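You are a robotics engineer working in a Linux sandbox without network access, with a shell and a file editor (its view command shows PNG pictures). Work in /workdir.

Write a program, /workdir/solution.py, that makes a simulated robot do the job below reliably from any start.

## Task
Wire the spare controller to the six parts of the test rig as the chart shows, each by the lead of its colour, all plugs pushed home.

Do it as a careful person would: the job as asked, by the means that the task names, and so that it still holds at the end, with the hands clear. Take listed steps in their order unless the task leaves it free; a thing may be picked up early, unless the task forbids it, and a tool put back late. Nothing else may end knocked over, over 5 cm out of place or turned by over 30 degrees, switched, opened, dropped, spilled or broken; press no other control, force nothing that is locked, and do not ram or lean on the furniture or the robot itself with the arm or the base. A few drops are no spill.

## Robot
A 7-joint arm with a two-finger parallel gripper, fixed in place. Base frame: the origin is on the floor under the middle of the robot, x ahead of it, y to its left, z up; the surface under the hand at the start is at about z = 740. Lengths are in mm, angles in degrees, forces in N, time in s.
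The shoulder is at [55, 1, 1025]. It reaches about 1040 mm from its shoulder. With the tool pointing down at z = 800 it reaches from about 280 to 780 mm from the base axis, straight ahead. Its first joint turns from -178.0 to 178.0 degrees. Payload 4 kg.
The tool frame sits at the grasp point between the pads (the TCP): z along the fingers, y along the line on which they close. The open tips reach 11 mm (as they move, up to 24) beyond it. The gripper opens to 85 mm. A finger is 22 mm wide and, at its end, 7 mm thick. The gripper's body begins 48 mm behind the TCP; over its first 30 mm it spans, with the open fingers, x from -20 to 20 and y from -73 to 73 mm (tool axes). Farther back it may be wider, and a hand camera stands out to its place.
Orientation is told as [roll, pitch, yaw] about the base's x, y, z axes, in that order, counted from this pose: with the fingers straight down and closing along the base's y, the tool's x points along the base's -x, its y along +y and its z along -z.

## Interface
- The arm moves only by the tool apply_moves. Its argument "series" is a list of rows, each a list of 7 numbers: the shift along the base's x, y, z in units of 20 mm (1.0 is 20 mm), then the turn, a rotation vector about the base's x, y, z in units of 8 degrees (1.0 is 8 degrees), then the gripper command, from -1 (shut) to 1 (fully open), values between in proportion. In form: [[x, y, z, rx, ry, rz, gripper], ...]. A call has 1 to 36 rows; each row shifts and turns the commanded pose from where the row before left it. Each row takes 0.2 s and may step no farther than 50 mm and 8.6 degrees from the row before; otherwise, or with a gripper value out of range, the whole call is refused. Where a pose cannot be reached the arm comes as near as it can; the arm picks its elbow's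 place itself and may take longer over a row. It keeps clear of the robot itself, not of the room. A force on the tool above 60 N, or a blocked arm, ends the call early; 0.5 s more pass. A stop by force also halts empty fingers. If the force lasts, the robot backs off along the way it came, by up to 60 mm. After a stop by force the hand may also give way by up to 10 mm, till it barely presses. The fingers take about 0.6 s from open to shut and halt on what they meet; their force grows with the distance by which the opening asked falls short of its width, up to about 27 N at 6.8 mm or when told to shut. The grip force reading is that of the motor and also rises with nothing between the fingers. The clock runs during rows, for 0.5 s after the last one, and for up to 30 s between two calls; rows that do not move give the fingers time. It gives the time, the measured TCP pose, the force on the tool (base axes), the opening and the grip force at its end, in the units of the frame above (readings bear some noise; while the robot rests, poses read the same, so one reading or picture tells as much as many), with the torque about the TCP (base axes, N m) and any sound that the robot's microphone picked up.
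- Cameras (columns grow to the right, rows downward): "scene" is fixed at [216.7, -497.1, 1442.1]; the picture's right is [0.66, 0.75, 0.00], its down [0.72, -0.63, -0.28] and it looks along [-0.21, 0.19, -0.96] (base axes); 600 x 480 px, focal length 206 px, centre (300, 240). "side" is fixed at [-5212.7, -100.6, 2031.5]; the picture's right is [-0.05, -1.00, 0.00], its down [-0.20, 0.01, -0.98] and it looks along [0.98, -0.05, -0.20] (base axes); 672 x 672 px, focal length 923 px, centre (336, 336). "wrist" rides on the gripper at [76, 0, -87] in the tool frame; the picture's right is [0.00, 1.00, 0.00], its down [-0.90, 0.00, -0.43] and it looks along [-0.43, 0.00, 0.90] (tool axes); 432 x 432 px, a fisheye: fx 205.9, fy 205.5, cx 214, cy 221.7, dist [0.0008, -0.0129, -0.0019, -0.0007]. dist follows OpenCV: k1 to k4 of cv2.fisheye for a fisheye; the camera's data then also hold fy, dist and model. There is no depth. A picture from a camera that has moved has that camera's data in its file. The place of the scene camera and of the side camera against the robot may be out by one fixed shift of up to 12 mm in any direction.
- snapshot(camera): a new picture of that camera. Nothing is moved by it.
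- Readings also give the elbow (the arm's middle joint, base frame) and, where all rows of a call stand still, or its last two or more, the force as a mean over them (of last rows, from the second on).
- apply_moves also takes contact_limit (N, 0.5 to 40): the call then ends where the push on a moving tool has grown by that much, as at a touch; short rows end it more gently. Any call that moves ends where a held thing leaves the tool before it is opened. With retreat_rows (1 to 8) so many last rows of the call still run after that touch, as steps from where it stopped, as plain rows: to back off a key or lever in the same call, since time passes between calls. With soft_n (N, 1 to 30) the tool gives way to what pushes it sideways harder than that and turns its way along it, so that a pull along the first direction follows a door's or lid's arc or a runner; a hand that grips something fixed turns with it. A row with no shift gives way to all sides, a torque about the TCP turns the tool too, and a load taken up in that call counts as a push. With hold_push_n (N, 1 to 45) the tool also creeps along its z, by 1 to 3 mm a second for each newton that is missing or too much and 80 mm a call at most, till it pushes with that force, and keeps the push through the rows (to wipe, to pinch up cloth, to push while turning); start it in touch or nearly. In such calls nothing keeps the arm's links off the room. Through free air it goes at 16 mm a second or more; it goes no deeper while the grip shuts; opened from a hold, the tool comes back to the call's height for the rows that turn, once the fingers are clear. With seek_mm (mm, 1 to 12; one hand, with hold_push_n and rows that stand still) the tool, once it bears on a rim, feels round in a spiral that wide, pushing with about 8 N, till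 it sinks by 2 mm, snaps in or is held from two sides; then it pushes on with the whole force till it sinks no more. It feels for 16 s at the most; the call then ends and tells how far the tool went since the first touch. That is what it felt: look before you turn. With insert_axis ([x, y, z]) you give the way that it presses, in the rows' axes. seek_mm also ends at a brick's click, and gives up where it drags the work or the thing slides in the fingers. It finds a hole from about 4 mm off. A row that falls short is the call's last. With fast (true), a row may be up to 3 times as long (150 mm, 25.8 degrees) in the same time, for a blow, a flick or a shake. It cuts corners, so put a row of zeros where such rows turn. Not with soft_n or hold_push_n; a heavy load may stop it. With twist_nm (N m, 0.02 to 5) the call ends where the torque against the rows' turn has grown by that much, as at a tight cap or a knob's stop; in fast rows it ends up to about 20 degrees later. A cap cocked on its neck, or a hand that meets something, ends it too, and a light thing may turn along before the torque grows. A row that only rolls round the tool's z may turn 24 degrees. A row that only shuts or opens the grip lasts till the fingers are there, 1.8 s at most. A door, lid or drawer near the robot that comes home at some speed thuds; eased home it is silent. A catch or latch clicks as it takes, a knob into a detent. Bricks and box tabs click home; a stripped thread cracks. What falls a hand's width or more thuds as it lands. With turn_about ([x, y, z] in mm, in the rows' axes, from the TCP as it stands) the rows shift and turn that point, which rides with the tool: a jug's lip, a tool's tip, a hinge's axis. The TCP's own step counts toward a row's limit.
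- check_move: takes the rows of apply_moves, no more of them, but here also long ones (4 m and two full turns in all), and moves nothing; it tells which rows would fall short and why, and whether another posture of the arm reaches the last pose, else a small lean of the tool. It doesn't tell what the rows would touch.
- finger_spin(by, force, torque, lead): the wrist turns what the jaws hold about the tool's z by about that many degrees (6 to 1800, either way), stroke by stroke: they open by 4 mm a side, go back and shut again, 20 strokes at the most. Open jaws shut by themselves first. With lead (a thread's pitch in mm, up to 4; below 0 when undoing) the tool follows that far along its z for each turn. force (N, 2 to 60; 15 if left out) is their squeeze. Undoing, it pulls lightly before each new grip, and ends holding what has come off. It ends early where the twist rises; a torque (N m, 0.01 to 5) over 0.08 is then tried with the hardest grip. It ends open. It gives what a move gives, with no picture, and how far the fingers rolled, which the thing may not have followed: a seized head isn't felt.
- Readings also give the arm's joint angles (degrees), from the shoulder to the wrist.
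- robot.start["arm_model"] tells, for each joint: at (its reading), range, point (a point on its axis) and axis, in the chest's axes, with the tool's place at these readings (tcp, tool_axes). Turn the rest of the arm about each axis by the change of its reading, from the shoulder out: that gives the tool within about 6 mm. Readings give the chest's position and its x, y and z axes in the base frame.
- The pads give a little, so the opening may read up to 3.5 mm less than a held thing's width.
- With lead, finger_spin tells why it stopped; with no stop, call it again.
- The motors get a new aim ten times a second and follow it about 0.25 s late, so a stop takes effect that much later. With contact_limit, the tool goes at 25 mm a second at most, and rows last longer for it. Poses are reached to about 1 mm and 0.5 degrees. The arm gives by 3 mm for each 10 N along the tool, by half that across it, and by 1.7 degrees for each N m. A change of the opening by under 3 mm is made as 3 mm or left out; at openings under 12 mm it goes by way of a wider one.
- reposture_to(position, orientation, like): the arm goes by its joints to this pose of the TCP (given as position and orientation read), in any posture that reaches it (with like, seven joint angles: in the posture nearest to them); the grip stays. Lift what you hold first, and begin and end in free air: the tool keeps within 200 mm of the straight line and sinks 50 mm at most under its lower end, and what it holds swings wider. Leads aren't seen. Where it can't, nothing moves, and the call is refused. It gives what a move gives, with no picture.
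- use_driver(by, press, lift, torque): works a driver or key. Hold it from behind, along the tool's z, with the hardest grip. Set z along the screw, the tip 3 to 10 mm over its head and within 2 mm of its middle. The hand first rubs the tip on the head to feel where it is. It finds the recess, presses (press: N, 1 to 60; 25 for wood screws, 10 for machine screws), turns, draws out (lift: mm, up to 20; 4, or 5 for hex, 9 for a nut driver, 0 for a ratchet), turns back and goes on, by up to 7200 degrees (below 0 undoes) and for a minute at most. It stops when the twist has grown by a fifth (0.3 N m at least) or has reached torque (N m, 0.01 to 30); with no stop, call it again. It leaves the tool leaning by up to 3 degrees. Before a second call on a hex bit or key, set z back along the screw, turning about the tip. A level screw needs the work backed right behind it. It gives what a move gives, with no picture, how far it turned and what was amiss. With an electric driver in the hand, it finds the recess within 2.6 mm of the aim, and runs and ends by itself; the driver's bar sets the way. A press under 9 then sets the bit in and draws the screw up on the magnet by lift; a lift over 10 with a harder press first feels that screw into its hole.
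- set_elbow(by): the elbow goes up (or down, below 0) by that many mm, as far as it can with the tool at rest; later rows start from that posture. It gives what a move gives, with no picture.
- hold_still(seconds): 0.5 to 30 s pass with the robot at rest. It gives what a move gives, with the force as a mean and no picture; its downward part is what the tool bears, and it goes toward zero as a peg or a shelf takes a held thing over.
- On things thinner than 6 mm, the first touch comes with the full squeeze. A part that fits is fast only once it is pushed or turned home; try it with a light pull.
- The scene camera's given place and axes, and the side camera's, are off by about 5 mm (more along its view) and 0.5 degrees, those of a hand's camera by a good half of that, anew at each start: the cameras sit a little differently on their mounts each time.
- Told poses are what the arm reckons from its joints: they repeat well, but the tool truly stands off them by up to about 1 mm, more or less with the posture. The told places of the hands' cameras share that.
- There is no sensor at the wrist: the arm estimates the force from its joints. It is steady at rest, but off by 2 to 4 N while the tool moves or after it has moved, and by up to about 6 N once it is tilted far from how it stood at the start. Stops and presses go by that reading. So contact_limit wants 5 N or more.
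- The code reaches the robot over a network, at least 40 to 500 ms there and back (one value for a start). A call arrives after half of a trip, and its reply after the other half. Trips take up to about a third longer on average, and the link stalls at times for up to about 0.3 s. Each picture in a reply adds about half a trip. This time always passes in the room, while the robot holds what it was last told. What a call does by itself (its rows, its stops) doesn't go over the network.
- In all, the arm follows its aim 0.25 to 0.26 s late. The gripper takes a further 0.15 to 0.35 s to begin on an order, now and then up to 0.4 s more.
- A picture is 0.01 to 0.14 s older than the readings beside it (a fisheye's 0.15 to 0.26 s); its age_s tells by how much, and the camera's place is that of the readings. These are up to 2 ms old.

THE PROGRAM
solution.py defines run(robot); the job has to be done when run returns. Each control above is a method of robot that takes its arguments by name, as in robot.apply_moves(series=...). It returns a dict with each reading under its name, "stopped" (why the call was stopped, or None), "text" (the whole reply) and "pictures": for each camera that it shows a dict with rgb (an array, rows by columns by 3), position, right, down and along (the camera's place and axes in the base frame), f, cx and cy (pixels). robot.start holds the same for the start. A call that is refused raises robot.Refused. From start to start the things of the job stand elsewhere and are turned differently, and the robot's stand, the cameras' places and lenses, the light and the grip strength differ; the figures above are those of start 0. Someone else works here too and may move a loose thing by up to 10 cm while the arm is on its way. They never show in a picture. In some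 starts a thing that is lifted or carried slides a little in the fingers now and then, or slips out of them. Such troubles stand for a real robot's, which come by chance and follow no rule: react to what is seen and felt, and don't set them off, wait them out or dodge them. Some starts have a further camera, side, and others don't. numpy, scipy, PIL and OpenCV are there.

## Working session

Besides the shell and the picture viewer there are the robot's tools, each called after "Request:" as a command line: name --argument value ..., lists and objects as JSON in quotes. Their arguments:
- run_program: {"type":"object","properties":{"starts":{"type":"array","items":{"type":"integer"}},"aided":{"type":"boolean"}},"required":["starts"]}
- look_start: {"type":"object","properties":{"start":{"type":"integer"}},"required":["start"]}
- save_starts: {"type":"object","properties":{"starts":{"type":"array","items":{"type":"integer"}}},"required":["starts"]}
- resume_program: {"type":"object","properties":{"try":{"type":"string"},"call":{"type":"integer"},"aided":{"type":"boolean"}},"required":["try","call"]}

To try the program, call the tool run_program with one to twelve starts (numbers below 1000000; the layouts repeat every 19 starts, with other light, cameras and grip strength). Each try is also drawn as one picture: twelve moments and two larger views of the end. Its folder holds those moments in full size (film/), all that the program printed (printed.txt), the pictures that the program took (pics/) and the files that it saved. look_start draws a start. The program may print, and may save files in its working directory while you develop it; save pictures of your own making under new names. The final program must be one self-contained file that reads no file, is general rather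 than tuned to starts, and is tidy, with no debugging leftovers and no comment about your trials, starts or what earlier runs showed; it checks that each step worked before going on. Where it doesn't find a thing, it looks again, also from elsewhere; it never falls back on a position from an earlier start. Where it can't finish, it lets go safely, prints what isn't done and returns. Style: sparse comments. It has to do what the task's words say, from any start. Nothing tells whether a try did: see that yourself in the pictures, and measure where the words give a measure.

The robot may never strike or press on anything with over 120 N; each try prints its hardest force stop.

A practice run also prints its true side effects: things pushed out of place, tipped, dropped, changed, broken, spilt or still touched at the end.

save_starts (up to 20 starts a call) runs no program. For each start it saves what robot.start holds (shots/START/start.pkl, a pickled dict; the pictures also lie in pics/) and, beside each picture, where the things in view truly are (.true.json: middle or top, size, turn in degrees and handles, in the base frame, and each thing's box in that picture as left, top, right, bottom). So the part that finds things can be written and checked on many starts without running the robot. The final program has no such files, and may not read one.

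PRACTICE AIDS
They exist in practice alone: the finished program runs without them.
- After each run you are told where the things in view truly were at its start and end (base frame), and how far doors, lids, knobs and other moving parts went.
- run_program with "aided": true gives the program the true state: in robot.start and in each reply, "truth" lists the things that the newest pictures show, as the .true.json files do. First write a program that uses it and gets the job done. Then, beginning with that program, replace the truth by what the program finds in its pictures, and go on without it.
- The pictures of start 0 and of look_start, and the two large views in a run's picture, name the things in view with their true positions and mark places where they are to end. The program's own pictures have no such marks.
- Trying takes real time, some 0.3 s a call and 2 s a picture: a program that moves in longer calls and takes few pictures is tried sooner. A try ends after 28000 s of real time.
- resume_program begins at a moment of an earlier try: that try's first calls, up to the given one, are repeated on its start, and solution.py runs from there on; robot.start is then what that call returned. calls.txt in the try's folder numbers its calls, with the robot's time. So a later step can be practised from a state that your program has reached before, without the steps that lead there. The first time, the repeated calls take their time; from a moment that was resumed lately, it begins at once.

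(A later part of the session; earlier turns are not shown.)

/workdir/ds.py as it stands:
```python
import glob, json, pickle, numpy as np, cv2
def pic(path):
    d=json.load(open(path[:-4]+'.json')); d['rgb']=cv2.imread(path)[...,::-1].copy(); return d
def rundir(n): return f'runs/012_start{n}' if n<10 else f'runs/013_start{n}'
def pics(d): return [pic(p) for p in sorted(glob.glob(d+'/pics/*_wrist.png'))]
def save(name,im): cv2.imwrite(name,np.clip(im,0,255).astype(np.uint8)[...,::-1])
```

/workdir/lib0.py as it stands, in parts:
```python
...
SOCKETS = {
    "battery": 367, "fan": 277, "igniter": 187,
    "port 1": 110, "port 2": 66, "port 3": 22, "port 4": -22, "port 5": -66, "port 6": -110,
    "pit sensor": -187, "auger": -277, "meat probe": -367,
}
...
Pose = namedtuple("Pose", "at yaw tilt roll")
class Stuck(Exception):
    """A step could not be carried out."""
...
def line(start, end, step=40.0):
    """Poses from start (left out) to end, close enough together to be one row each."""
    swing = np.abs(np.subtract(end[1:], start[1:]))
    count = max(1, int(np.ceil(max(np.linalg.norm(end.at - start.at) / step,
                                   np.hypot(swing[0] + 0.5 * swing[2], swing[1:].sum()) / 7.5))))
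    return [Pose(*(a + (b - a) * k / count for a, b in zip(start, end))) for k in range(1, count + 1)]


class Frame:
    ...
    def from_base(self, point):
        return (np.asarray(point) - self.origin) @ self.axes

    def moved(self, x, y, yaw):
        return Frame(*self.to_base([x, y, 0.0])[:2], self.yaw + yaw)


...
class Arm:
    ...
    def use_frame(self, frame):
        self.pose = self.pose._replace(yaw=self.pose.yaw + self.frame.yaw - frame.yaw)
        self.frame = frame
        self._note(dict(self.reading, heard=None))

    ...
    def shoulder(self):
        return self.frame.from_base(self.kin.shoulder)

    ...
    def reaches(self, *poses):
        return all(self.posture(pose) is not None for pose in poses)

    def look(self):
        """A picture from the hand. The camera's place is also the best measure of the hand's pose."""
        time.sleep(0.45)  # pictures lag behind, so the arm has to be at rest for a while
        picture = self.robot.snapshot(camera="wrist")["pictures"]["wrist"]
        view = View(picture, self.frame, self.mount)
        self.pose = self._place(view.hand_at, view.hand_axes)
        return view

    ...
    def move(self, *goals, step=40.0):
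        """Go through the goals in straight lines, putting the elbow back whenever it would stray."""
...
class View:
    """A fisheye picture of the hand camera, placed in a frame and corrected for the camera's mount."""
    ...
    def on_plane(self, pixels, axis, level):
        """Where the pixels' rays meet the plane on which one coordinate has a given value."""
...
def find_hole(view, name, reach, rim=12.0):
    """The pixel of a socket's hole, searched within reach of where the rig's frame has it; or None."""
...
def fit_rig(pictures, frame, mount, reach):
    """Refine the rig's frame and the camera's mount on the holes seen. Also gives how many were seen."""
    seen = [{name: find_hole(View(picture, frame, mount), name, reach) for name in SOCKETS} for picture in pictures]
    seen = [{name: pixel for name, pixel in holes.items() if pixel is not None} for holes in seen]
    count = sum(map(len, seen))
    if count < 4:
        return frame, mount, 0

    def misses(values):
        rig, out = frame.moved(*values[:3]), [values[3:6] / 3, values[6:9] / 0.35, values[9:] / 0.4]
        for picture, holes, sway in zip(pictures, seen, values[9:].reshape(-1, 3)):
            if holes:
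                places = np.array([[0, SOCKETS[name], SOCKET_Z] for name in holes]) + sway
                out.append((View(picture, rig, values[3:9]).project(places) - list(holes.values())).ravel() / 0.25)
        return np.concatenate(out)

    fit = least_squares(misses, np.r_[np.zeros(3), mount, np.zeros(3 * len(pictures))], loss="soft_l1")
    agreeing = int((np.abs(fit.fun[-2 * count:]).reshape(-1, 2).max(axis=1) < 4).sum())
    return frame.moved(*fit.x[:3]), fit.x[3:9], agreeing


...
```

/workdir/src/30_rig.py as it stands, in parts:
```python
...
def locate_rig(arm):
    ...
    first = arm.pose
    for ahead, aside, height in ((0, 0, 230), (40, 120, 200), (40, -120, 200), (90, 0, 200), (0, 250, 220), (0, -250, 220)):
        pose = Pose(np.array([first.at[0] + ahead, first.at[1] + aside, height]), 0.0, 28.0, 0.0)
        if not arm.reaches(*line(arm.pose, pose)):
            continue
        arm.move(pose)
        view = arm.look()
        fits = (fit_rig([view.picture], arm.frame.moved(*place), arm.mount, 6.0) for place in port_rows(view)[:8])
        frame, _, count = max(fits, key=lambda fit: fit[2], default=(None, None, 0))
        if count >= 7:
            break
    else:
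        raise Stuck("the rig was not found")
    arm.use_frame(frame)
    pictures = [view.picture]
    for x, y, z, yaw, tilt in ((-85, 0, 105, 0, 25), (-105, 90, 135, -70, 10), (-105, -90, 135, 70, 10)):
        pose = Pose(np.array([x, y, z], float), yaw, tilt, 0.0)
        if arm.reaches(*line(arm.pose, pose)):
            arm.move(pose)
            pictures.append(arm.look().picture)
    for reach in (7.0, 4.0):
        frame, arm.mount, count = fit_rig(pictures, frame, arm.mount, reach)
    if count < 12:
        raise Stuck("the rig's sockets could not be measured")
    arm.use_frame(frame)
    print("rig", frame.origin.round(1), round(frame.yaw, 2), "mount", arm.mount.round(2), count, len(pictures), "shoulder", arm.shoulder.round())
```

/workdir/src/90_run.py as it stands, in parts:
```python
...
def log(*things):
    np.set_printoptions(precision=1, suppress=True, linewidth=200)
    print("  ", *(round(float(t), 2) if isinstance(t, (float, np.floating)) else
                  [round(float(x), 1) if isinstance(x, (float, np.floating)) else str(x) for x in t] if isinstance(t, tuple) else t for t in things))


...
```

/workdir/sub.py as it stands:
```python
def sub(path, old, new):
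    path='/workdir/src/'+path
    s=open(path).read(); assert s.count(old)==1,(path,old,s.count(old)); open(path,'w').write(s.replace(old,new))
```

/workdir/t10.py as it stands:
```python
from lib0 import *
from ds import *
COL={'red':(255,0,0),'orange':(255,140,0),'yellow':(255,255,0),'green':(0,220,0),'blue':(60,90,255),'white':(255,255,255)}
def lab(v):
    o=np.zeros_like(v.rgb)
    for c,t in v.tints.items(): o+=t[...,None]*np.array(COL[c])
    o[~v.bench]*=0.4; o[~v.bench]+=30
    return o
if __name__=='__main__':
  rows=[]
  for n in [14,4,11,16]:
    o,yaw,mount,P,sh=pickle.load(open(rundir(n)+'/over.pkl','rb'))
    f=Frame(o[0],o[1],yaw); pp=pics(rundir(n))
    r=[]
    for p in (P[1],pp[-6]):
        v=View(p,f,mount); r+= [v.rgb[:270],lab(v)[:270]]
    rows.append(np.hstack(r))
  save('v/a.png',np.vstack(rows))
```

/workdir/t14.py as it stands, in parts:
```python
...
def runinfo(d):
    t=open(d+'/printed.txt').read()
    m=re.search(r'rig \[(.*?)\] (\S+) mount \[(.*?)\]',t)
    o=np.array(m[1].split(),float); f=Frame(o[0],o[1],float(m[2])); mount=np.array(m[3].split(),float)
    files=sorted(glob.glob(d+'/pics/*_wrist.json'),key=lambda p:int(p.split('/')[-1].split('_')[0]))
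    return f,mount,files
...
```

```bash
cd /workdir && cat src/50_hand.py src/60_drag.py
```

```text
Hold = namedtuple("Hold", "colour nose tilt grasp")


def astride(heel, yaw, tilt, roll, floor, opening):
    """The pose with the fingertips' rear corners on either side of a point, the lower one at a given height."""
    rise = (floor - heel[2] + (opening / 2 + 7) * abs(heading(roll)[1])) / heading(roll)[0]
    return pose_with(HEEL, heel + turn(yaw, 0, roll) @ UP * rise, yaw, tilt, roll)


def workable(arm, poses, opening, margin=3.0):
    """The first of the poses that the hand can take and come down on, with the whole turns that this needs."""
    for pose in poses:
        if clear_of_rig(pose, opening, margin):
            for yaw in sorted((wrap(pose.yaw) + turns for turns in (-360, 0, 360) if abs(wrap(pose.yaw) + turns) < 250), key=abs):
                if arm.reaches(pose._replace(yaw=yaw), above(pose._replace(yaw=yaw))):
                    return pose._replace(yaw=yaw)
    return None


def plug_grasp(arm, plug, shallow=False, margin=3.0):
    """A pose for taking a plug so that it can be plugged in. A shallow one stays above cords lying beside it."""
    back, floor, tilt = (3.0, 4.5, 10.0) if shallow else (0.0, 1.2, TILT)
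    heel = plug.point(-BODY / 2 - back)
    floor = max(floor + heel[2] - THICK / 2, 1.0)
    rolls = (0.0,) if shallow else (0.0, -5.0, 5.0, -9.0, 9.0)
    return workable(arm, (astride(heel, plug.yaw, tilt + plug.pitch, roll, floor, PLUG_OPENING) for roll in rolls), PLUG_OPENING, margin)


def in_the_way(views, plug, pose, lowest):
    """How many mm^3 of the fingers' way, above a height, no view shows to be free of leads."""
    x, y, z = np.meshgrid(np.arange(-12, 13, 2.0), np.arange(-31, 32, 2.0), TIP - np.arange(0, 28, 2.0))
    swept = (np.abs(y) > THICK / 2) & (np.abs(y) < PLUG_OPENING / 2 + 8 + 0.4 * (TIP - z))
    points = pose.at + np.column_stack([x[swept], y[swept], z[swept]]) @ axes(pose).T
    points = points[points[:, 2] > lowest][:, None]
    unsure, cluttered = [], []
    for view in views:
        own, other = view.sample(points, view.tints[plug.colour]) > 0.5, view.sample(points, view.others(plug.colour)) > 0.5
        hidden = (view.sample(points, view.bench) < 0.5) | (plug.outside(view, view.project(points)) < 2)
        unsure.append(own | other | hidden)
        cluttered.append((own | other) & ~hidden)
    return 8 * int((np.all(unsure, axis=0) & np.any(cluttered, axis=0)).sum())


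def look_closely(arm, plug, pose):
    """Views of a plug from both sides and from above its grasp, and the plug as they show it."""
    hover, views = above(pose), []
    sides = [next((side for side in (shifted(hover, heading(pose.yaw + 90) * sign * far) for far in (65, 35)) if arm.fits(side)), None)
             for sign in (-1, 1)]
    sides = sorted((side for side in sides if side), key=lambda side: np.linalg.norm(side.at - arm.pose.at))
    for station in sides + [hover]:
        arm.travel(station, hover.at[2] if views else TRAVEL)
        views.append(arm.look())
    return views, *min((fit_plug(views, plug._replace(yaw=plug.yaw + flip), bool(sides)) for flip in (0, 180)), key=lambda fit: fit[1])


def pinch(arm, start, pose, thickness):
    """Come down from a start onto a pose and shut the fingers on something of a given thickness."""
    arm.move(start)
    if not arm.run(line(arm.pose, pose, 4), contact_limit=14) and arm.pose.at[2] > pose.at[2] + 2.5:
        log("landed", arm.pose.at - pose.at, arm.force)
        raise Blocked("the fingers came down on something")
    width = arm.grip(0.0)
    log("pinch", width, arm.reading["gripper_force"], arm.pose.at - pose.at, arm.force)
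    if not thickness - 3 < width < thickness + 2.4:
        raise Blocked(f"the fingers shut to {width} mm")


def let_go(arm):
    arm.grip(PLUG_OPENING)
    arm.run(line(arm.pose, withdrawn(arm.pose, 45)))


def take_plug(arm, plug, clutter):
    """Take a plug by its body, if no more than so many mm^3 of cord are in the fingers' way."""
    arm.width = PLUG_OPENING
    views, plug, misfit = look_closely(arm, plug, plug_grasp(arm, plug))
    log("close", plug, misfit)
    if misfit > MISFIT:
        raise Blocked("the plug is not to be seen there")
    if abs(plug.at[2] - THICK / 2) < 2 and abs(plug.pitch) < 5:
        plug, _ = fit_plug(views, Plug(plug.colour, np.array([*plug.at[:2], THICK / 2]), plug.yaw, 0.0))
    for shallow in (False, True):
        pose = plug_grasp(arm, plug, shallow, margin=1.0)
        log("way", shallow, pose and in_the_way(views, plug, pose, 14 if shallow else 0))
        if pose and in_the_way(views, plug, pose, 14 if shallow else 0) < clutter:
            break
    else:
        raise Blocked("there is no room for the fingers")
    arm.move(above(pose))
    pinch(arm, above(pose, 16), pose, THICK)
    view = arm.look()
    nose = (plug.point(BODY / 2) - view.hand_at) @ view.hand_axes
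    log("nose", nose, arm.pose)
    return Hold(plug.colour, nose * [1, 0, 1], arm.pose.tilt - plug.pitch, arm.pose)


def put_back(arm, hold):
    if arm.reading["grip_width"] > THICK / 2:
        arm.shift([min(0.0, -70 - arm.pose.at[0]), 0, 10])
        arm.travel(above(hold.grasp, 5), TRAVEL)


def push(arm, far, force):
    """Push toward the rig with a force. Returns whether a plug was heard to snap home."""
    arm.sounds.clear()
    arm.shift([far, 0, 0], step=2, contact_limit=force)
    return any("snap" in sound or "click" in sound for sound in arm.sounds)


def plug_in(arm, hold, socket, detour):
    """Carry the plug in the hand to a socket and push it home."""
    pin, hole = PIN[hold.colour], np.array([0.0, SOCKETS[socket], SOCKET_Z])

    def facing(gap, left=0.0, up=0.0):
        return pose_with(hold.nose, hole + [-gap - pin, left, up], 0.0, hold.tilt, roll)

    def depth():
        return (arm.pose.at + axes(arm.pose) @ hold.nose)[0] + pin

    for roll in (0.0, 6.0, 12.0, 18.0, 24.0, 30.0, 36.0):
        if arm.reaches(facing(-pin - 15), facing(60, up=25)):
            break
    arm.move(shifted(arm.pose, -20 * heading(arm.pose.yaw) + 6 * UP))
    arm.travel(facing(90, up=20), facing(0, up=25).at[2], detour)
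    arm.look()
    arm.move(facing(35, up=12), facing(14))
    view = arm.look()
    pixel = find_hole(view, socket, 3.5, rim=4.8)
    log("hole", socket, roll, None if pixel is None else view.on_plane(pixel, 0, 0.0) - hole)
    if pixel is not None:
        hole = view.on_plane(pixel, 0, 0.0)
    for left, up in SEARCH:
        if arm.reading["grip_width"] < THICK / 2:
            raise Stuck("the plug slipped out")
        arm.move(facing(5, left, up))
        arm.look()
        snapped = push(arm, pin + 22, 24)
        log("push", left, up, depth() - pin, arm.force, arm.sounds)
        if snapped or depth() > 3 and push(arm, pin + 18, 34):
            return
        log("no", depth() - pin, arm.force, arm.sounds)
        arm.shift([-max(depth(), 0) - 7, 0, 0], step=6)
    raise Stuck("the plug would not go in")


def press_home(arm, seat):
    """Take a plug again where it was plugged in, and push it. Returns whether it was still home."""
    pose = shifted(seat, [-4, 0, 0])
    arm.width = PLUG_OPENING
    arm.travel(withdrawn(pose, 35), withdrawn(pose, 45).at[2])
    arm.look()
    pinch(arm, withdrawn(pose, 16), pose, THICK)
    before = arm.pose.at[0]
    snapped = push(arm, 22, 22)
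    log("press", arm.pose.at[0] - before, arm.force, arm.sounds)
    return not snapped and arm.pose.at[0] - before < 2.5


def crowding(bench, colour, at, yaw, thickness, opening):
    """How many mm^2 of other cord lie under the fingers when they stand astride a point of a lead."""
    along, across = np.meshgrid(np.arange(-13.0, 14), np.arange(-opening / 2 - 9, opening / 2 + 10))
    points = at + along[..., None] * heading(yaw) + across[..., None] * heading(yaw + 90)
    own = bench.value(bench.masks[colour], points) & (np.abs(across) > thickness / 2 + 5)
    return int((own | bench.value(bench.others(colour), points)).sum())


def cord_pinches(bench, colour, track):
    """Straight places of a cord, as (distance from its loose plug, point, direction toward that plug)."""
    for index in range(4, len(track) - 4, 2):
        ahead, here, behind = track[index - 3], track[index], track[index + 3]
        if abs(wrap(bearing(ahead - here) - bearing(here - behind))) < 25 and bench.value(bench.masks[colour], track[index - 2:index + 3]).all():
            yield 4.0 * index + BODY / 2 + RELIEF, here, bearing(ahead - behind)


def pinch_pose(arm, at, yaw, thickness):
    opening, rolls = (PLUG_OPENING, (0, 8, 14, 20, 26)) if thickness == THICK else (CORD_OPENING, (0, 8))
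    return workable(arm, (astride(at - PAD * heading(way), way, 0.0, sign * roll, 0.3, opening)
                          for roll in rolls for sign in (-1.0, 1.0)[:1 + bool(roll)] for way in (yaw, yaw + 180)), opening)


def plan_drag(arm, bench, end):
    """Where to pinch a lead and where to pull it, so that its loose plug comes to lie free and within reach."""
    spots = [(*spot, 2 * CORD_Z, CORD_OPENING) for spot in cord_pinches(bench, end.colour, end.track)]
    if end.plug:
        spots.append((0.0, end.plug.at, end.plug.yaw, THICK, PLUG_OPENING))
    room = ndimage.distance_transform_edt(~bench.others(end.colour))
    pull, bend = (values.ravel() for values in np.meshgrid(np.arange(60.0, 330, 20), np.arange(-90.0, 91, 15)))
    options = []
    for behind, at, yaw, thickness, opening in spots:
        crowd = crowding(bench, end.colour, at, yaw, thickness, opening)
        trail = yaw + bend - 2 * np.degrees(np.arctan(np.tan(np.radians(bend / 2)) * np.exp(-pull / max(behind, 70))))
        hand = at - pull[:, None] * np.array([heading(yaw + angle) for angle in bend])
        plug = hand + behind * np.array([heading(angle) for angle in trail])
        cost = 4.0 * crowd + 0.4 * behind + 0.15 * pull + 5 * np.maximum(0, 32 - bench.value(room, plug))
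        cost += 2 * np.maximum(0, plug[:, 0] + 110) + 2 * np.maximum(0, -230 - plug[:, 0]) + np.maximum(0, np.abs(plug[:, 1]) - 330)
        cost += 0.12 * np.abs(plug[:, 1] - SOCKETS[end.socket])
        cost += sum(150 * np.exp(-np.linalg.norm(at - place) / 30) for place in end.tried)
        allowed = (hand[:, 0] < -75) & (hand[:, 0] > -260) & (plug[:, 0] > -280) & (np.abs(hand[:, 1]) < 450)
        if end.anchor is not None:
            allowed &= np.linalg.norm(hand - end.anchor, axis=1) < np.maximum(CORD - behind - 40, np.linalg.norm(at - end.anchor) - 20)
        for index in [index for index in np.argsort(cost) if allowed[index]][:12]:
            options.append((cost[index], (*at, yaw, thickness), hand[index], plug[index], trail[index]))
    poses = {}
    for cost, spot, hand, plug, trail in sorted(options, key=lambda option: option[0]):
        if spot not in poses:
            poses[spot] = pinch_pose(arm, np.array(spot[:3]), *spot[3:])
        start = poses[spot]
        if start and plug_grasp(arm, Plug(end.colour, np.array([*plug[:2], THICK / 2]), trail, 0.0)):
            goal = Pose(np.array([*hand[:2], TIP + 5]), start.yaw + trail - spot[3], 0.0, 0.0)
            if arm.fits(goal):
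                log("drag plan", round(cost), np.array(spot), start, goal, plug)
                return np.array(spot[:3]), spot[3], spot[4], start, goal
    raise Stuck("the lead can't be pinched anywhere")


def recentre(view, colour, at, yaw):
    """The point and direction of a cord near where it is expected."""
    along = np.arange(-12.0, 13, 2)[:, None]
    guesses = [(at + aside * heading(yaw + 90), yaw + swing) for aside in np.arange(-12.0, 13) for swing in range(-20, 21, 5)]
    tint = cv2.GaussianBlur(np.float32(view.tints[colour]), (0, 0), 1.2)
    match = view.sample(np.array([point + along * heading(way) for point, way in guesses]), tint).mean(axis=1)
    if match.max() < 0.4:
        raise Stuck("the cord is not to be seen there")
    return guesses[match.argmax()]


def drag(arm, bench, end):
    at, yaw, thickness, start, goal = plan_drag(arm, bench, end)
    end.tried.append(at)
    arm.width = PLUG_OPENING if thickness == THICK else CORD_OPENING
    arm.travel(above(start), TRAVEL)
    view = arm.look()
    if thickness == THICK:
        plug, misfit = fit_plug([view], end.plug)
        if misfit > MISFIT:
            raise Stuck("the plug is not to be seen there")
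        found, way = plug.at, plug.yaw
    else:
        found, way = recentre(view, end.colour, at, yaw)
    start = shifted(start, (found - at) * [1, 1, 0])._replace(yaw=start.yaw + wrap(way - yaw))
    log("drag at", found - at, wrap(way - yaw))
    if not clear_of_rig(start, arm.width, 0.0):
        raise Stuck("the lead lies too near the rig")
    pinch(arm, above(start, 16), start, thickness)
    steps = line(start, goal, np.linalg.norm(goal.at - start.at) / 6)
    lifts = np.interp(np.arange(1, len(steps) + 1) / len(steps), [0, 0.25, 0.6, 1], [15, 35, 35, 0])
    path = [above(start, 15)] + [above(step, lift) for step, lift in zip(steps, lifts)]
    if not all(clear_of_rig(pose, 0.0, 0.0) for pose in path):
        raise Stuck("the rig is in the way")
    arm.move(*path, step=25)
```

```bash
cd /workdir && cat src/90_run.py; cat sm.py sub.py build.sh
```

```text
End = namedtuple("End", "colour socket plug track anchor tried")


def log(*things):
    np.set_printoptions(precision=1, suppress=True, linewidth=200)
    print("  ", *(round(float(t), 2) if isinstance(t, (float, np.floating)) else
                  [round(float(x), 1) if isinstance(x, (float, np.floating)) else str(x) for x in t] if isinstance(t, tuple) else t for t in things))


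def survey(arm, aside):
    """Map the bench from three places, which are shifted aside by so many mm."""
    views = []
    for y in sorted((-300, 0, 310), reverse=bool(arm.pose.at[1] > 0)):
        poses = (pose_with(CAMERA_AT, [-205, y + aside - 280 * np.tan(np.radians(roll)), 280], 0.0, 10.0, roll)
                 for roll in np.sign(y) * np.arange(0.0, 49, 8))
        pose = next((pose for pose in poses if arm.reaches(pose)), None)
        if pose:
            arm.travel(pose, TRAVEL)
            views.append(arm.look())
    return Bench(views)


class Wiring:
    """The job: which plugs are in, and what to do next.

    The leads are finished one by one, from the rig outward, so that the cords don't weave together.
    """

    def __init__(self, arm):
        self.arm, self.seats, self.sure, self.idle = arm, {}, set(), 0
        self.tried, self.blocked, self.setbacks = {colour: [] for colour in CHART}, [], Counter()

    def open_sockets(self, colour):
        return sorted((socket for socket in CHART[colour] if socket not in self.seats), key=SOCKETS.get)

    def loose_ends(self, bench, colour):
        sockets, points = self.open_sockets(colour), bench.cord_points(colour)
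        if not sockets or not len(points):
            return []
        anchors = [np.array([-BODY - RELIEF, SOCKETS[socket], SOCKET_Z]) for socket in CHART[colour] if socket in self.seats]
        plugs = bench.plugs(colour, len(sockets))
        tails = [plug.point(-BODY / 2 - RELIEF) for plug in plugs] + anchors
        while len(tails) < 2:
            tails.insert(len(plugs), trace(points, tails[0] if tails else points[0])[-1])
        return [End(colour, socket, plugs[index] if index < len(plugs) else None, trace(points, tails[index], tails[1 - index]),
                    anchors[0] if anchors else None, self.tried[colour])
                for socket, index in zip(sockets, sorted(range(len(sockets)), key=lambda index: tails[index][1]))]

    def takeable(self, end):
        return bool(end.plug and plug_grasp(self.arm, end.plug)
                    and not any(colour == end.colour and np.linalg.norm(at - end.plug.at) < 12 for colour, at in self.blocked))

    def rank(self, bench, end):
        """A lead that is begun comes first, then those near the rig and on top. The end for the controller goes first."""
        loose = [colour for colour in CHART if colour != end.colour and self.open_sockets(colour)]
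        cost = -end.track[:, 0].mean() + 30 * min(len(bench.crossings(end.track, loose)), 2)
        cost += 40 * max(0, self.setbacks[end.colour] - 3) - 250 * (end.anchor is not None)
        return cost + 4 * (not self.takeable(end)) + 2 * (not end.socket.startswith("port"))

    def detour(self, bench, end):
        """Places behind the finished loops, by way of which a cord is drawn out from under them."""
        goal, side = SOCKETS[end.socket], np.sign(end.plug.at[1] - SOCKETS[end.socket])
        wired = [colour for colour in CHART if colour != end.colour and len(self.open_sockets(colour)) < 2]
        beyond = max((side * (y - goal) for _, y, _ in bench.crossings(end.track, wired)), default=0)
        if beyond < 80:
            return []
        places = np.array([(-285, goal + side * beyond), (-285, goal)])
        if end.anchor is not None:
            away = places - end.anchor[:2]
            places = end.anchor[:2] + away * np.minimum(1, (CORD - 60) / np.linalg.norm(away, axis=1, keepdims=True))
        return places.tolist()

    def connect(self, bench, end):
        try:
            hold = take_plug(self.arm, end.plug, 60 * max(1, self.setbacks[end.colour] - 2))
        except Blocked:
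            self.blocked.append((end.colour, end.plug.at))
            raise
        try:
            plug_in(self.arm, hold, end.socket, self.detour(bench, end))
        except Stuck as trouble:
            log("carry failed", trouble, self.arm.reading["stopped"], self.arm.reading["grip_width"], self.arm.pose)
            put_back(self.arm, hold)
            raise
        self.seats[end.socket], self.sure = self.arm.pose, {end.socket}
        self.setbacks[end.colour] = self.idle = 0
        self.tried[end.colour].clear()

    def uncover(self, bench, end):
        self.blocked = [(colour, at) for colour, at in self.blocked if colour != end.colour]
        drag(self.arm, bench, end)

    def wire(self):
        bench = survey(self.arm, (0, 50, -50)[self.idle % 3])
        self.idle += 1
        ends = [end for colour in CHART for end in self.loose_ends(bench, colour)]
        if not ends:
            raise Stuck("no loose lead is in sight")
        end = min(ends, key=lambda end: self.rank(bench, end))
        log("\nT", self.arm.reading["time_s"], end.colour, end.socket, end.plug, self.takeable(end), "hidden", [e.colour for e in ends if not e.plug])
        self.setbacks[end.colour] += 1
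        self.sure.clear()
        if self.takeable(end):
            self.connect(bench, end)
        else:
            self.uncover(bench, end)

    def check(self):
        """Make sure of a plug that another cord may have pulled at since it was pushed home."""
        socket = min(self.seats.keys() - self.sure, key=lambda socket: abs(SOCKETS[socket] - self.arm.pose.at[1]))
        log("\nT", self.arm.reading["time_s"], "check", socket)
        self.sure.add(socket)
        try:
            if not press_home(self.arm, self.seats[socket]):
                self.sure = {socket}
        except Blocked:
            if self.arm.reading["grip_width"] < THICK / 2:
                del self.seats[socket]
                self.sure.clear()
            raise

    def carry_out(self):
        for _ in range(90):
            if len(self.sure) == len(SOCKETS):
                break
            try:
                if len(self.seats) < len(SOCKETS):
                    self.wire()
                else:
                    self.check()
            except (Stuck, self.arm.robot.Refused) as trouble:
                print("TROUBLE", trouble, self.arm.reading["stopped"], self.arm.sounds)
            let_go(self.arm)


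def run(robot):
    arm = Arm(robot)
    locate_rig(arm)
    job = Wiring(arm)
    job.carry_out()
    survey(arm, 0)
    print("not done:", sorted(set(SOCKETS) - job.sure))
"""sm.py rundir [from] [to]: one line per step"""
import sys,re,os
d=sys.argv[1]
p=d+'/log.txt' if os.path.exists(d+'/log.txt') else d+'/printed.txt'
t=open(p).read()
steps=re.split(r'\nT ',t)
print(steps[0].strip()[:200])
lo=float(sys.argv[2]) if len(sys.argv)>2 else 0; hi=float(sys.argv[3]) if len(sys.argv)>3 else 1e9
chk=[]
k=-1
for s in steps[1:]:
    L=[l.strip() for l in s.strip().split('\n')]
    tm=float(L[0].split()[0])
    if ' check ' not in L[0]: k+=1
    if not lo<=tm<=hi: continue
    if ' check ' in L[0] and 'TROUBLE' not in s:
        m=re.search(r'press (\S+) \[.*?\] (\[.*\])',s); chk.append(L[0].split(' check ')[1].replace(' ','')[:5]+':'+m[1]+(m[2] if m[2]!='[]' else '')); continue
    if chk: print('  checks',' '.join(chk)); chk=[]
    out=[]
    for l in L:
        l=re.sub(r"[',]",'',l); l=re.sub(r'\s+',' ',l); l=re.sub(r'(-?\d+)\.(?=[ \]])',r'\1',l)
        if l.startswith('nose') or l.startswith('no ') or l.startswith('drag at') or l.startswith('['): continue
        if l.startswith('pinch'): l=' '.join(l.split()[:2])
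        if l.startswith('close'): l='close '+re.sub(r'close \[\w+ ','',l)
        if l.startswith('push'): l=re.sub(r' \[[-\d. ]+\] ',' ',l)
        if l.startswith('detour'): l='detour'
        if l.startswith('drag plan'):
            m=re.match(r'drag plan (\S+) \[ ?(.*?)\] \[\[.*?\] (\S+) \S+ (\S+)\] \[\[ ?(.*?)\] (\S+)',l)
            if m: l=f'drag {m[1]} at({m[2]}) roll{m[4]} to({m[5]}) yaw {m[3]}>{m[6]}'
        l=l.replace(' hidden []','')
        out.append(l)
    print(f'#{k}',' | '.join(out))
if chk: print('  checks',' '.join(chk))
def sub(path, old, new):
    path='/workdir/src/'+path
    s=open(path).read(); assert s.count(old)==1,(path,old,s.count(old)); open(path,'w').write(s.replace(old,new))
cd /workdir; cat src/[0-9]*.py > solution.py; python3 -c "import ast;ast.parse(open('solution.py').read())"
```

```bash
cd /workdir && cat t18.py t14.py; ls runs; ls runs/015_start20 | head; ls runs/015_start20/pics | head; cat sv.py
```

```text
import sys,lib0
from t14 import *
np.set_printoptions(precision=2,suppress=True,linewidth=200)
for d in sorted(glob.glob('runs/015_start*')):
    f,mount,files=runinfo(d)
    P=[pic(p[:-5]+'.png') for p in files[1:5]]
    print(d,f.origin[:2],f.yaw,mount)
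    for reach in (7,16):
      for p in P:
        v=View(p,f,mount); h={n:find_hole(v,n,reach) for n in SOCKETS}
        e=[(v.on_plane(px,0,0.)-[0,SOCKETS[n],45])[1:] for n,px in h.items() if px is not None]
        print('  ',reach,v.at.round(),len(e),np.median(e,axis=0) if e else '',end=';')
      print()
import re
from t10 import *
def runinfo(d):
    t=open(d+'/printed.txt').read()
    m=re.search(r'rig \[(.*?)\] (\S+) mount \[(.*?)\]',t)
    o=np.array(m[1].split(),float); f=Frame(o[0],o[1],float(m[2])); mount=np.array(m[3].split(),float)
    files=sorted(glob.glob(d+'/pics/*_wrist.json'),key=lambda p:int(p.split('/')[-1].split('_')[0]))
    return f,mount,files
def closeviews(d,at,yaw):
    f,mount,files=runinfo(d); out=[]
    for p in files:
        j=json.load(open(p)); c=f.from_base(j['position'])
        if 135<c[2]<165 and np.linalg.norm(c[:2]-(np.array(at)-105*heading(yaw)[:2]))<80: out.append((p,View(pic(p[:-5]+'.png'),f,mount)))
    return out
if __name__=='__main__':
  rows=[]
  for d,at,yaw in [('runs/014_start10',(-157,-327),-128),('runs/014_start11',(-283,-328),-50),('runs/014_start11',(-210,308),77),('runs/014_start3',(-175,-325),-92)]:
    r=[]
    for p,v in closeviews(d,at,yaw)[:3]:
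        u,w=np.round(v.project([*at,6])).astype(int)
        for im in (v.rgb*1.2,np.dstack([v.tints['white']*255]*3)): r.append(cv2.resize(np.float32(im[w-35:w+25,u-25:u+25]),None,fx=5,fy=5,interpolation=cv2.INTER_CUBIC))
    while len(r)<6: r.append(r[0]*0)
    rows.append(np.hstack(r))
  save('v/a.png',np.vstack(rows))
002_start4
003_start4
004_start4
005_start4
006_start4
007_start4
008_start4
009_start4
010_start0
010_start1
010_start2
010_start3
010_start4
010_start5
011_start12
011_start2
011_start4
011_start8
011_start9
012_start0
012_start1
012_start2
012_start3
012_start4
012_start5
012_start6
012_start7
012_start8
012_start9
013_start10
013_start11
013_start12
013_start13
013_start14
013_start15
013_start16
013_start17
013_start18
014_start10
014_start11
014_start3
015_start19
015_start20
015_start21
015_start22
015_start23
015_start24
015_start25
015_start26
calls.txt
film
film.png
pics
printed.txt
solution.py
000_scene.json
000_scene.png
000_side.json
000_side.png
000_wrist.json
000_wrist.png
005_wrist.json
005_wrist.png
011_wrist.json
011_wrist.png
"""sv.py rundir [every] : survey maps of a run -> v/a.png"""
import sys,re
from lib0 import *
from ds import *
d=sys.argv[1]
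t=open(d+'/printed.txt').read()
m=re.search(r'rig \[(.*?)\] (\S+) mount \[(.*?)\]',t)
o=np.array(m[1].split(),float); f=Frame(o[0],o[1],float(m[2])); mount=np.array(m[3].split(),float)
files=sorted(glob.glob(d+'/pics/*_wrist.json'),key=lambda p:int(p.split('/')[-1].split('_')[0]))
S=[p for p in files[5:] if abs(json.load(open(p))['position'][2]-1020)<6]
G=[S[i:i+3] for i in range(0,len(S)-2,3)]
sel=eval(sys.argv[2]) if len(sys.argv)>2 else range(len(G))
sc=float(sys.argv[3]) if len(sys.argv)>3 else 1.8
ims=[]
for k in sel:
    pts=grid(np.arange(30,-325,-sc),np.arange(540,-470,-sc),4)
    best=np.zeros(pts.shape[:2]); out=np.zeros(pts.shape)
    for p in G[k]:
        v=View(pic(p[:-5]+'.png'),f,mount); w=(v.sample(pts,v.open)>0.9)/np.linalg.norm(pts-v.at,axis=2)
        m=w>best; out[m]=v.sample(pts)[m]*1.25; best[m]=w[m]
    out=np.ascontiguousarray(out); cv2.putText(out,f'{k} #{G[k][0].split("/")[-1][:4]}',(5,out.shape[0]-8),0,0.6,(255,255,0),1)
    ims.append(out)
c=max(1,1750//ims[0].shape[1])
while len(ims)%c: ims.append(ims[0]*0)
save('v/a.png',np.vstack([np.hstack(ims[i:i+c]) for i in range(0,len(ims),c)]))
```

```bash
cd /workdir && cat ds.py t10.py; head -c 1500 shots/1/pics/000_wrist.true.json 2>/dev/null || ls shots/1 shots/1/*
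```

```text
import glob, json, pickle, numpy as np, cv2
def pic(path):
    d=json.load(open(path[:-4]+'.json')); d['rgb']=cv2.imread(path)[...,::-1].copy(); return d
def rundir(n): return f'runs/012_start{n}' if n<10 else f'runs/013_start{n}'
def pics(d): return [pic(p) for p in sorted(glob.glob(d+'/pics/*_wrist.png'))]
def save(name,im): cv2.imwrite(name,np.clip(im,0,255).astype(np.uint8)[...,::-1])
from lib0 import *
from ds import *
COL={'red':(255,0,0),'orange':(255,140,0),'yellow':(255,255,0),'green':(0,220,0),'blue':(60,90,255),'white':(255,255,255)}
def lab(v):
    o=np.zeros_like(v.rgb)
    for c,t in v.tints.items(): o+=t[...,None]*np.array(COL[c])
    o[~v.bench]*=0.4; o[~v.bench]+=30
    return o
if __name__=='__main__':
  rows=[]
  for n in [14,4,11,16]:
    o,yaw,mount,P,sh=pickle.load(open(rundir(n)+'/over.pkl','rb'))
    f=Frame(o[0],o[1],yaw); pp=pics(rundir(n))
    r=[]
    for p in (P[1],pp[-6]):
        v=View(p,f,mount); r+= [v.rgb[:270],lab(v)[:270]]
    rows.append(np.hstack(r))
  save('v/a.png',np.vstack(rows))
{"time_s": 0.0, "things": [{"name": "blue lead", "centre": [547.0, 391.0, 743.0], "corners": [[516.0, 642.0, 746.0], [574.0, 140.0, 746.0], [574.0, 140.0, 746.0], [516.0, 642.0, 746.0]], "top_z": 746.0, "box": [146, 263, 319, 282]}, {"name": "blue plug", "centre": [514.0, 664.0, 746.0], "size": [12.0, 12.0, 48.0], "yaw": -171.0, "tilt": 90, "foot_top_z": [740.0, 752.0], "box": [319, 260, 333, 267]}, {"name": "red lead", "centre": [342.0, 180.0, 743.0], "corners": [[337.0, 434.0, 746.0], [348.0, -74.0, 746.0], [348.0, -74.0, 746.0], [337.0, 434.0, 746.0]], "top_z": 746.0, "box": [63, 201, 256, 212]}, {"name": "red plug", "centre": [337.0, 456.0, 746.0], "size": [12.0, 12.0, 48.0], "yaw": 145.0, "tilt": 90, "foot_top_z": [740.0, 752.0], "box":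 [256, 201, 276, 208]}, {"name": "red plug", "centre": [348.0, -96.0, 746.0], "size": [12.0, 12.0, 48.0], "yaw": 151.0, "tilt": 90, "foot_top_z": [740.0, 752.0], "box": [52, 208, 64, 213]}, {"name": "orange lead", "centre": [512.0, 260.0, 743.0], "corners": [[481.0, 8.0, 746.0], [481.0, 8.0, 746.0], [565.0, 507.0, 746.0], [565.0, 507.0, 746.0]], "top_z": 746.0, "box": [97, 253, 274, 281]}, {"name": "orange plug", "centre": [477.0, -14.0, 746.0], "size": [12.0, 12.0, 48.0], "yaw": 151.0, "tilt": 90, "foot_top_z": [740.0, 752.0], "box": [83, 248, 98, 256]}, {"name": "yellow lead", "centre": [380.0, 255.0, 743.0], "corners": [[374.0, 1.0, 746.0], [374.0, 1.0, 746.0], [385.0, 509.0, 746.0], [385.0, 509.0, 746.0]], "top_z": 746.0, "box": [85, 2
```

```bash
cd /workdir && python3 - <<'E'
from sub import sub
sub('30_rig.py','''    fit = least_squares(misses, np.r_[np.zeros(3), mount, np.zeros(3 * len(pictures))], loss="soft_l1")
    agreeing = int((np.abs(fit.fun[-2 * count:]).reshape(-1, 2).max(axis=1) < 4).sum())
    return frame.moved(*fit.x[:3]), fit.x[3:9], agreeing
''','''    values = np.r_[np.zeros(3), mount, np.zeros(3 * len(pictures))]
    for leeway in (12.0, 2.5):
        fit = least_squares(misses, values, loss="soft_l1", f_scale=leeway, x_scale="jac")
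        values = fit.x
    agrees = np.abs(fit.fun[-2 * count:]).reshape(-1, 2).max(axis=1) < 4
    ends = np.cumsum([len(holes) for holes in seen])
    return frame.moved(*values[:3]), values[3:9], [int(part.sum()) for part in np.split(agrees, ends[:-1])]
''')
sub('30_rig.py','''        return frame, mount, 0
''','''        return frame, mount, [0] * len(pictures)
''')
sub('30_rig.py','values[3:6] / 3, values[6:9] / 0.35','values[3:6] / [3.5, 3.5, 5], values[6:9] / 0.4')
sub('30_rig.py','Also gives how many were seen.','Also gives how many agree in each picture.')
E
sh build.sh; cp solution.py lib0.py
cat > t19.py <<'E'
import sys,lib0,time
from t14 import *
np.set_printoptions(precision=2,suppress=True,linewidth=200)
rng=np.random.default_rng(0)
R={}
for d in sorted(glob.glob('runs/01[2345]_start*'),key=lambda d:(int(d.split('start')[1])%19,d)):
    f,mount,files=runinfo(d)
    P=[pic(p[:-5]+'.png') for p in files[1:7]]
    k=[i for i,p in enumerate(P) if abs(f.from_base(p['position'])[2]-1020+740)<6 and i>1]
    P=P[:k[0]][-4:] if k else P[:4]
    t=time.time()
    frame,_,c=fit_rig(P[:1],f,np.zeros(6),8.0)
    m=np.zeros(6)
    for reach in (18.,7.,4.):
        frame,m,c=fit_rig(P,frame,m,reach)
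    e=[]
    for p in P:
        v=View(p,frame,m); h={n:find_hole(v,n,5) for n in SOCKETS}
        x=[(v.on_plane(px,0,0.)-[0,SOCKETS[n],45])[1:] for n,px in h.items() if px is not None]
        e.append(np.abs(np.median(x,axis=0)).max() if x else -1)
    print(d[5:],int(d.split('start')[1])%19,frame.origin[:2],round(frame.yaw,2),'old',f.origin[:2],f.yaw,m,c,np.array(e),round(time.time()-t,1))
E
python3 t19.py
```

```text
012_start0 0 [ 290.43 -481.41] -89.82 old [ 290.3 -481.4] -89.88 [-1.29  3.79  0.25 -0.14  0.1   0.13] [12, 11, 7, 7] [0.75 0.83 0.05 0.33] 0.9
015_start19 0 [ 289.92 -478.59] -90.09 old [ 289.9 -478.6] -90.1 [ 0.63  1.56  3.85 -0.16 -0.15 -0.22] [12, 9, 7, 8] [0.41 0.35 0.14 0.21] 0.7
012_start1 1 [627.52 239.3 ] -0.25 old [625.5 240.4] -0.11 [ 2.25  0.06 -4.24 -0.15 -0.03 -0.18] [11, 11, 8, 7] [2.38 0.39 1.88 2.14] 0.9
015_start20 1 [628.29 240.95] 0.03 old [636.2 245. ] 0.03 [-4.33 -1.97 -8.38 -0.    0.18  0.02] [12, 10, 7, 7] [0.39 0.33 0.71 0.5 ] 0.8
012_start2 2 [578.6  188.56] -0.05 old [578.6 188.7] -0.0 [ 4.37  0.18 -2.25 -0.08  0.05  0.15] [12, 10, 8, 7] [0.39 0.29 1.14 0.82] 0.8
015_start21 2 [579.94 191.54] 0.29 old [579.3 192.1] 0.53 [-0.47 -1.17  6.58  0.01 -0.16  0.04] [12, 10, 8, 8] [1.08 0.34 0.79 0.19] 0.8
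012_start3 3 [ 388.84 -479.15] -90.23 old [ 388.9 -479.2] -90.21 [ 0.52  1.68 -1.69 -0.3  -0.08  0.09] [12, 11, 8, 8] [0.6  0.41 0.3  0.23] 0.7
014_start3 3 [ 388.86 -478.81] -90.17 old [ 388.9 -478.8] -90.16 [ 0.37  1.32 -1.76 -0.35 -0.06  0.05] [12, 11, 8, 8] [0.27 0.37 0.23 0.15] 0.8
015_start22 3 [ 388.18 -479.59] -90.26 old [ 388.2 -479.6] -90.24 [ 5.61  0.71 -0.59 -0.18 -0.15  0.01] [12, 9, 6, 7] [0.58 0.32 0.47 0.21] 0.8
012_start4 4 [578.68 190.28] 0.06 old [578.7 190.3] 0.07 [ 2.38  1.42 -1.08 -0.21 -0.2  -0.38] [12, 11, 7, 7] [0.6  0.22 0.24 0.18] 0.8
015_start23 4 [580.9  188.79] -0.04 old [580.9 188.9] -0.0 [-1.07 -1.36  4.07  0.15  0.23 -0.11] [12, 11, 7, 7] [0.3  0.37 0.22 0.11] 0.8
012_start5 5 [528.86 239.5 ] -0.09 old [528.9 239.5] -0.07 [ 2.94 -0.81 -5.12 -0.19 -0.15 -0.1 ] [12, 11, 7, 7] [0.6  0.25 0.51 0.07] 0.8
015_start24 5 [528.56 240.31] -0.22 old [528.6 240.3] -0.2 [ 3.66 -0.23  2.76 -0.27 -0.2  -0.33] [12, 10, 8, 8] [0.44 0.39 0.42 0.11] 0.8
012_start6 6 [527.45 238.96] -0.4 old [527.5 239. ] -0.37 [ 1.96  4.25 -2.71 -0.23 -0.36  0.11] [12, 11, 7, 7] [0.26 0.2  0.1  0.4 ] 0.8
015_start25 6 [528.57 240.46] -0.28 old [528.6 240.5] -0.26 [ 3.88 -1.39 -2.06 -0.35 -0.05  0.08] [12, 11, 7, 8] [0.45 0.26 0.37 0.22] 0.8
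012_start7 7 [680.57 190.4 ] 0.18 old [680.6 190.4] 0.19 [-0.16  0.09 -1.47 -0.04  0.14  0.05] [12, 11, 7, 8] [0.54 0.14 0.44 0.2 ] 0.8
015_start26 7 [679.71 190.55] 0.0 old [679.7 190.6] 0.03 [ 1.95 -1.09 -0.42  0.01  0.47  0.13] [12, 11, 8, 8] [0.41 0.25 0.44 0.14] 0.8
012_start8 8 [529.75 341.13] -0.09 old [529.7 341.2] -0.08 [ 2.32  0.39  1.82  0.03 -0.48 -0.34] [12, 11, 7, 7] [1.17 0.58 0.39 0.39] 0.9
012_start9 9 [529.28 338.84] -0.04 old [531.5 338.7] 0.04 [ 2.14  1.25 -7.21  0.07 -0.13 -0.16] [12, 10, 7, 7] [0.39 1.65 0.52 0.73] 0.8
013_start10 10 [581.03 240.02] -0.04 old [581.  240.1] -0.06 [-1.69 -0.06  4.29 -0.27 -0.08  0.07] [12, 11, 7, 8] [0.74 0.31 0.34 0.28] 0.9
014_start10 10 [581.16 239.85] -0.01 old [581.1 239.9] -0.05 [-2.08 -0.02  4.09 -0.15 -0.01  0.05] [12, 11, 7, 7] [1.88 0.18 0.46 0.79] 0.8
013_start11 11 [630.23 240.95] -0.24 old [630.2 240.9] -0.26 [2.68 2.07 0.15 0.27 0.02 0.01] [12, 11, 7, 7] [0.63 0.09 0.47 0.61] 0.9
014_start11 11 [630.23 241.15] -0.05 old [630.2 241.2] -0.05 [ 2.    1.42  0.06  0.19  0.13 -0.16] [12, 11, 7, 7] [0.54 0.24 0.55 0.33] 0.8
013_start12 12 [ 340.65 -529.22] -89.82 old [ 340.7 -529.2] -89.83 [ 1.9  -3.5  -0.53 -0.07  0.24 -0.15] [12, 11, 7, 8] [0.7  0.44 0.38 0.48] 0.8
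013_start13 13 [ 340.23 -480.77] -90.02 old [ 340.1 -480.8] -90.09 [ 0.9  -2.13 -1.49 -0.34  0.12 -0.13] [12, 11, 8, 8] [0.49 0.82 0.28 0.37] 0.8
013_start14 14 [529.83 288.24] -0.29 old [529.4 288.7] -0.13 [-1.88 -2.14  5.73 -0.07 -0.1   0.16] [12, 11, 8, 8] [0.18 0.16 0.59 0.51] 0.8
013_start15 15 [629.69 141.79] 0.11 old [629.7 141.8] 0.14 [ 1.99 -2.92  3.77  0.25 -0.34  0.23] [12, 11, 7, 7] [0.31 1.02 0.4  1.02] 0.8
013_start16 16 [578.54 239.88] -0.05 old [578.5 239.9] -0.02 [ 2.93 -0.68 -3.4  -0.    0.05  0.17] [11, 11, 7, 7] [0.5  0.41 0.37 0.3 ] 0.9
013_start17 17 [531.22 191.25] -0.05 old [531.2 191.3] -0.02 [ 0.54  0.16  0.58  0.24 -0.34  0.07] [12, 11, 8, 7] [0.67 0.59 0.37 0.13] 0.7
013_start18 18 [628.72 240.59] 0.04 old [628.7 240.7] -0.06 [ 0.49  0.59 -0.11 -0.09  0.19 -0.  ] [12, 11, 7, 7] [1.41 0.4  1.56 2.19] 0.8
```

```bash
cd /workdir && python3 - <<'E'
from sub import sub
sub('30_rig.py','''        frame, _, count = max(fits, key=lambda fit: fit[2], default=(None, None, 0))
        if count >= 7:
            break
''','''        frame, _, counts = max(fits, key=lambda fit: fit[2], default=(None, None, [0]))
        if counts[0] >= 7:
            break
''')
sub('30_rig.py','''    for x, y, z, yaw, tilt in ((-85, 0, 105, 0, 25), (-105, 90, 135, -70, 10), (-105, -90, 135, 70, 10)):
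        pose = Pose(np.array([x, y, z], float), yaw, tilt, 0.0)
        if arm.reaches(*line(arm.pose, pose)):
            arm.move(pose)
            pictures.append(arm.look().picture)
    for reach in (7.0, 4.0):
        frame, arm.mount, count = fit_rig(pictures, frame, arm.mount, reach)
    if count < 12:
        raise Stuck("the rig's sockets could not be measured")
    arm.use_frame(frame)
    print("rig", frame.origin.round(1), round(frame.yaw, 2), "mount", arm.mount.round(2), count, len(pictures), "shoulder", arm.shoulder.round())
''','''    for swing in (70, 45, 25):
        for x, y, z, yaw, tilt in ((-85, 0, 105, 0, 25), (-105, 90, 135, -swing, 10), (-105, -90, 135, swing, 10)):
            pose = Pose(np.array([x, y, z], float), yaw, tilt, 0.0)
            if arm.reaches(*line(arm.pose, pose)):
                arm.move(pose)
                pictures.append(arm.look().picture)
        for reach in (18.0, 7.0, 4.0):
            frame, arm.mount, counts = fit_rig(pictures, frame, arm.mount, reach)
        if sum(count >= 4 for count in counts) >= 4:
            log("rig", frame.origin.round(1), round(frame.yaw, 2), "mount", arm.mount.round(2), counts, "shoulder", arm.shoulder.round())
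            return arm.use_frame(frame)
    raise Stuck("the rig's sockets could not be measured")
''')
E
for s in 19 21 22 23 25 26; do echo "== $s"; python3 sm.py runs/015_start$s | grep -v drag | grep -E "push" | awk '{ if (gsub(/push/,"push")>1 || $0 !~ /snap/) print }' | cut -c1-520; done
```

```text
== 19
== 21
#24 1044.1 white port 6 [white [ -75.8 -369.7 6 ] 14.9 0.0] True | close [ -77 -369.1 7 ] 15.8 5.0] 0.07 | way False 0 | pinch 13.6 | hole port 6 0.0 [-0 0 0.3] | push 0 0 -11.57 [] | push 0 3 -8.57 [] | push 0 -3 3.44 [] | push 2.7 1.5 3.32 [] | push -2.7 1.5 3.15 [] | push 2.7 -1.5 3.66 [] | push -2.7 -1.5 3.18 [] | push 0 6 3.55 [] | push 0 -6 3.66 [] | carry failed the plug would not go in None 12.1 [[ -40 -110.3 61.8] -0.3 12.6 -0.2] | TROUBLE the plug would not go in None []
== 22
== 23
#2 145.4 green pit sensor [green [-105.6 -419.4 6 ] -96.1 0.0] True | close [-105.7 -420.2 5.6] -96.3 1.0] 0.02 | way False 0 | pinch 12.0 | hole pit sensor 0.0 [-0 0.3 -0.3] | push 0 0 -7.92 [] | push 0 3 2.6 [] | push 0 -3 2.86 [] | push 2.7 1.5 2.83 [] | push -2.7 1.5 2.97 [] | push 2.7 -1.5 2.64 [] | push -2.7 -1.5 2.66 [] | push 0 6 2.99 [] | push 0 -6 2.76 [] | carry failed the plug would not go in None 12.0 [[ -38.7 -187.3 60.9] -0.4 12.8 0.2] | TROUBLE the plug would not go in None []
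#14 689.9 red port 2 [red [-118.5 -14.4 6 ] -108.8 0.0] True | close [-119.5 -13.4 11.4] -105.2 -14.3] 0.02 | way False 24 | pinch 12.0 | hole port 2 0.0 [-0 0.2 -0.2] | push 0 0 -11.39 [] | push 0 3 -2.33 [snap]
== 25
== 26
```

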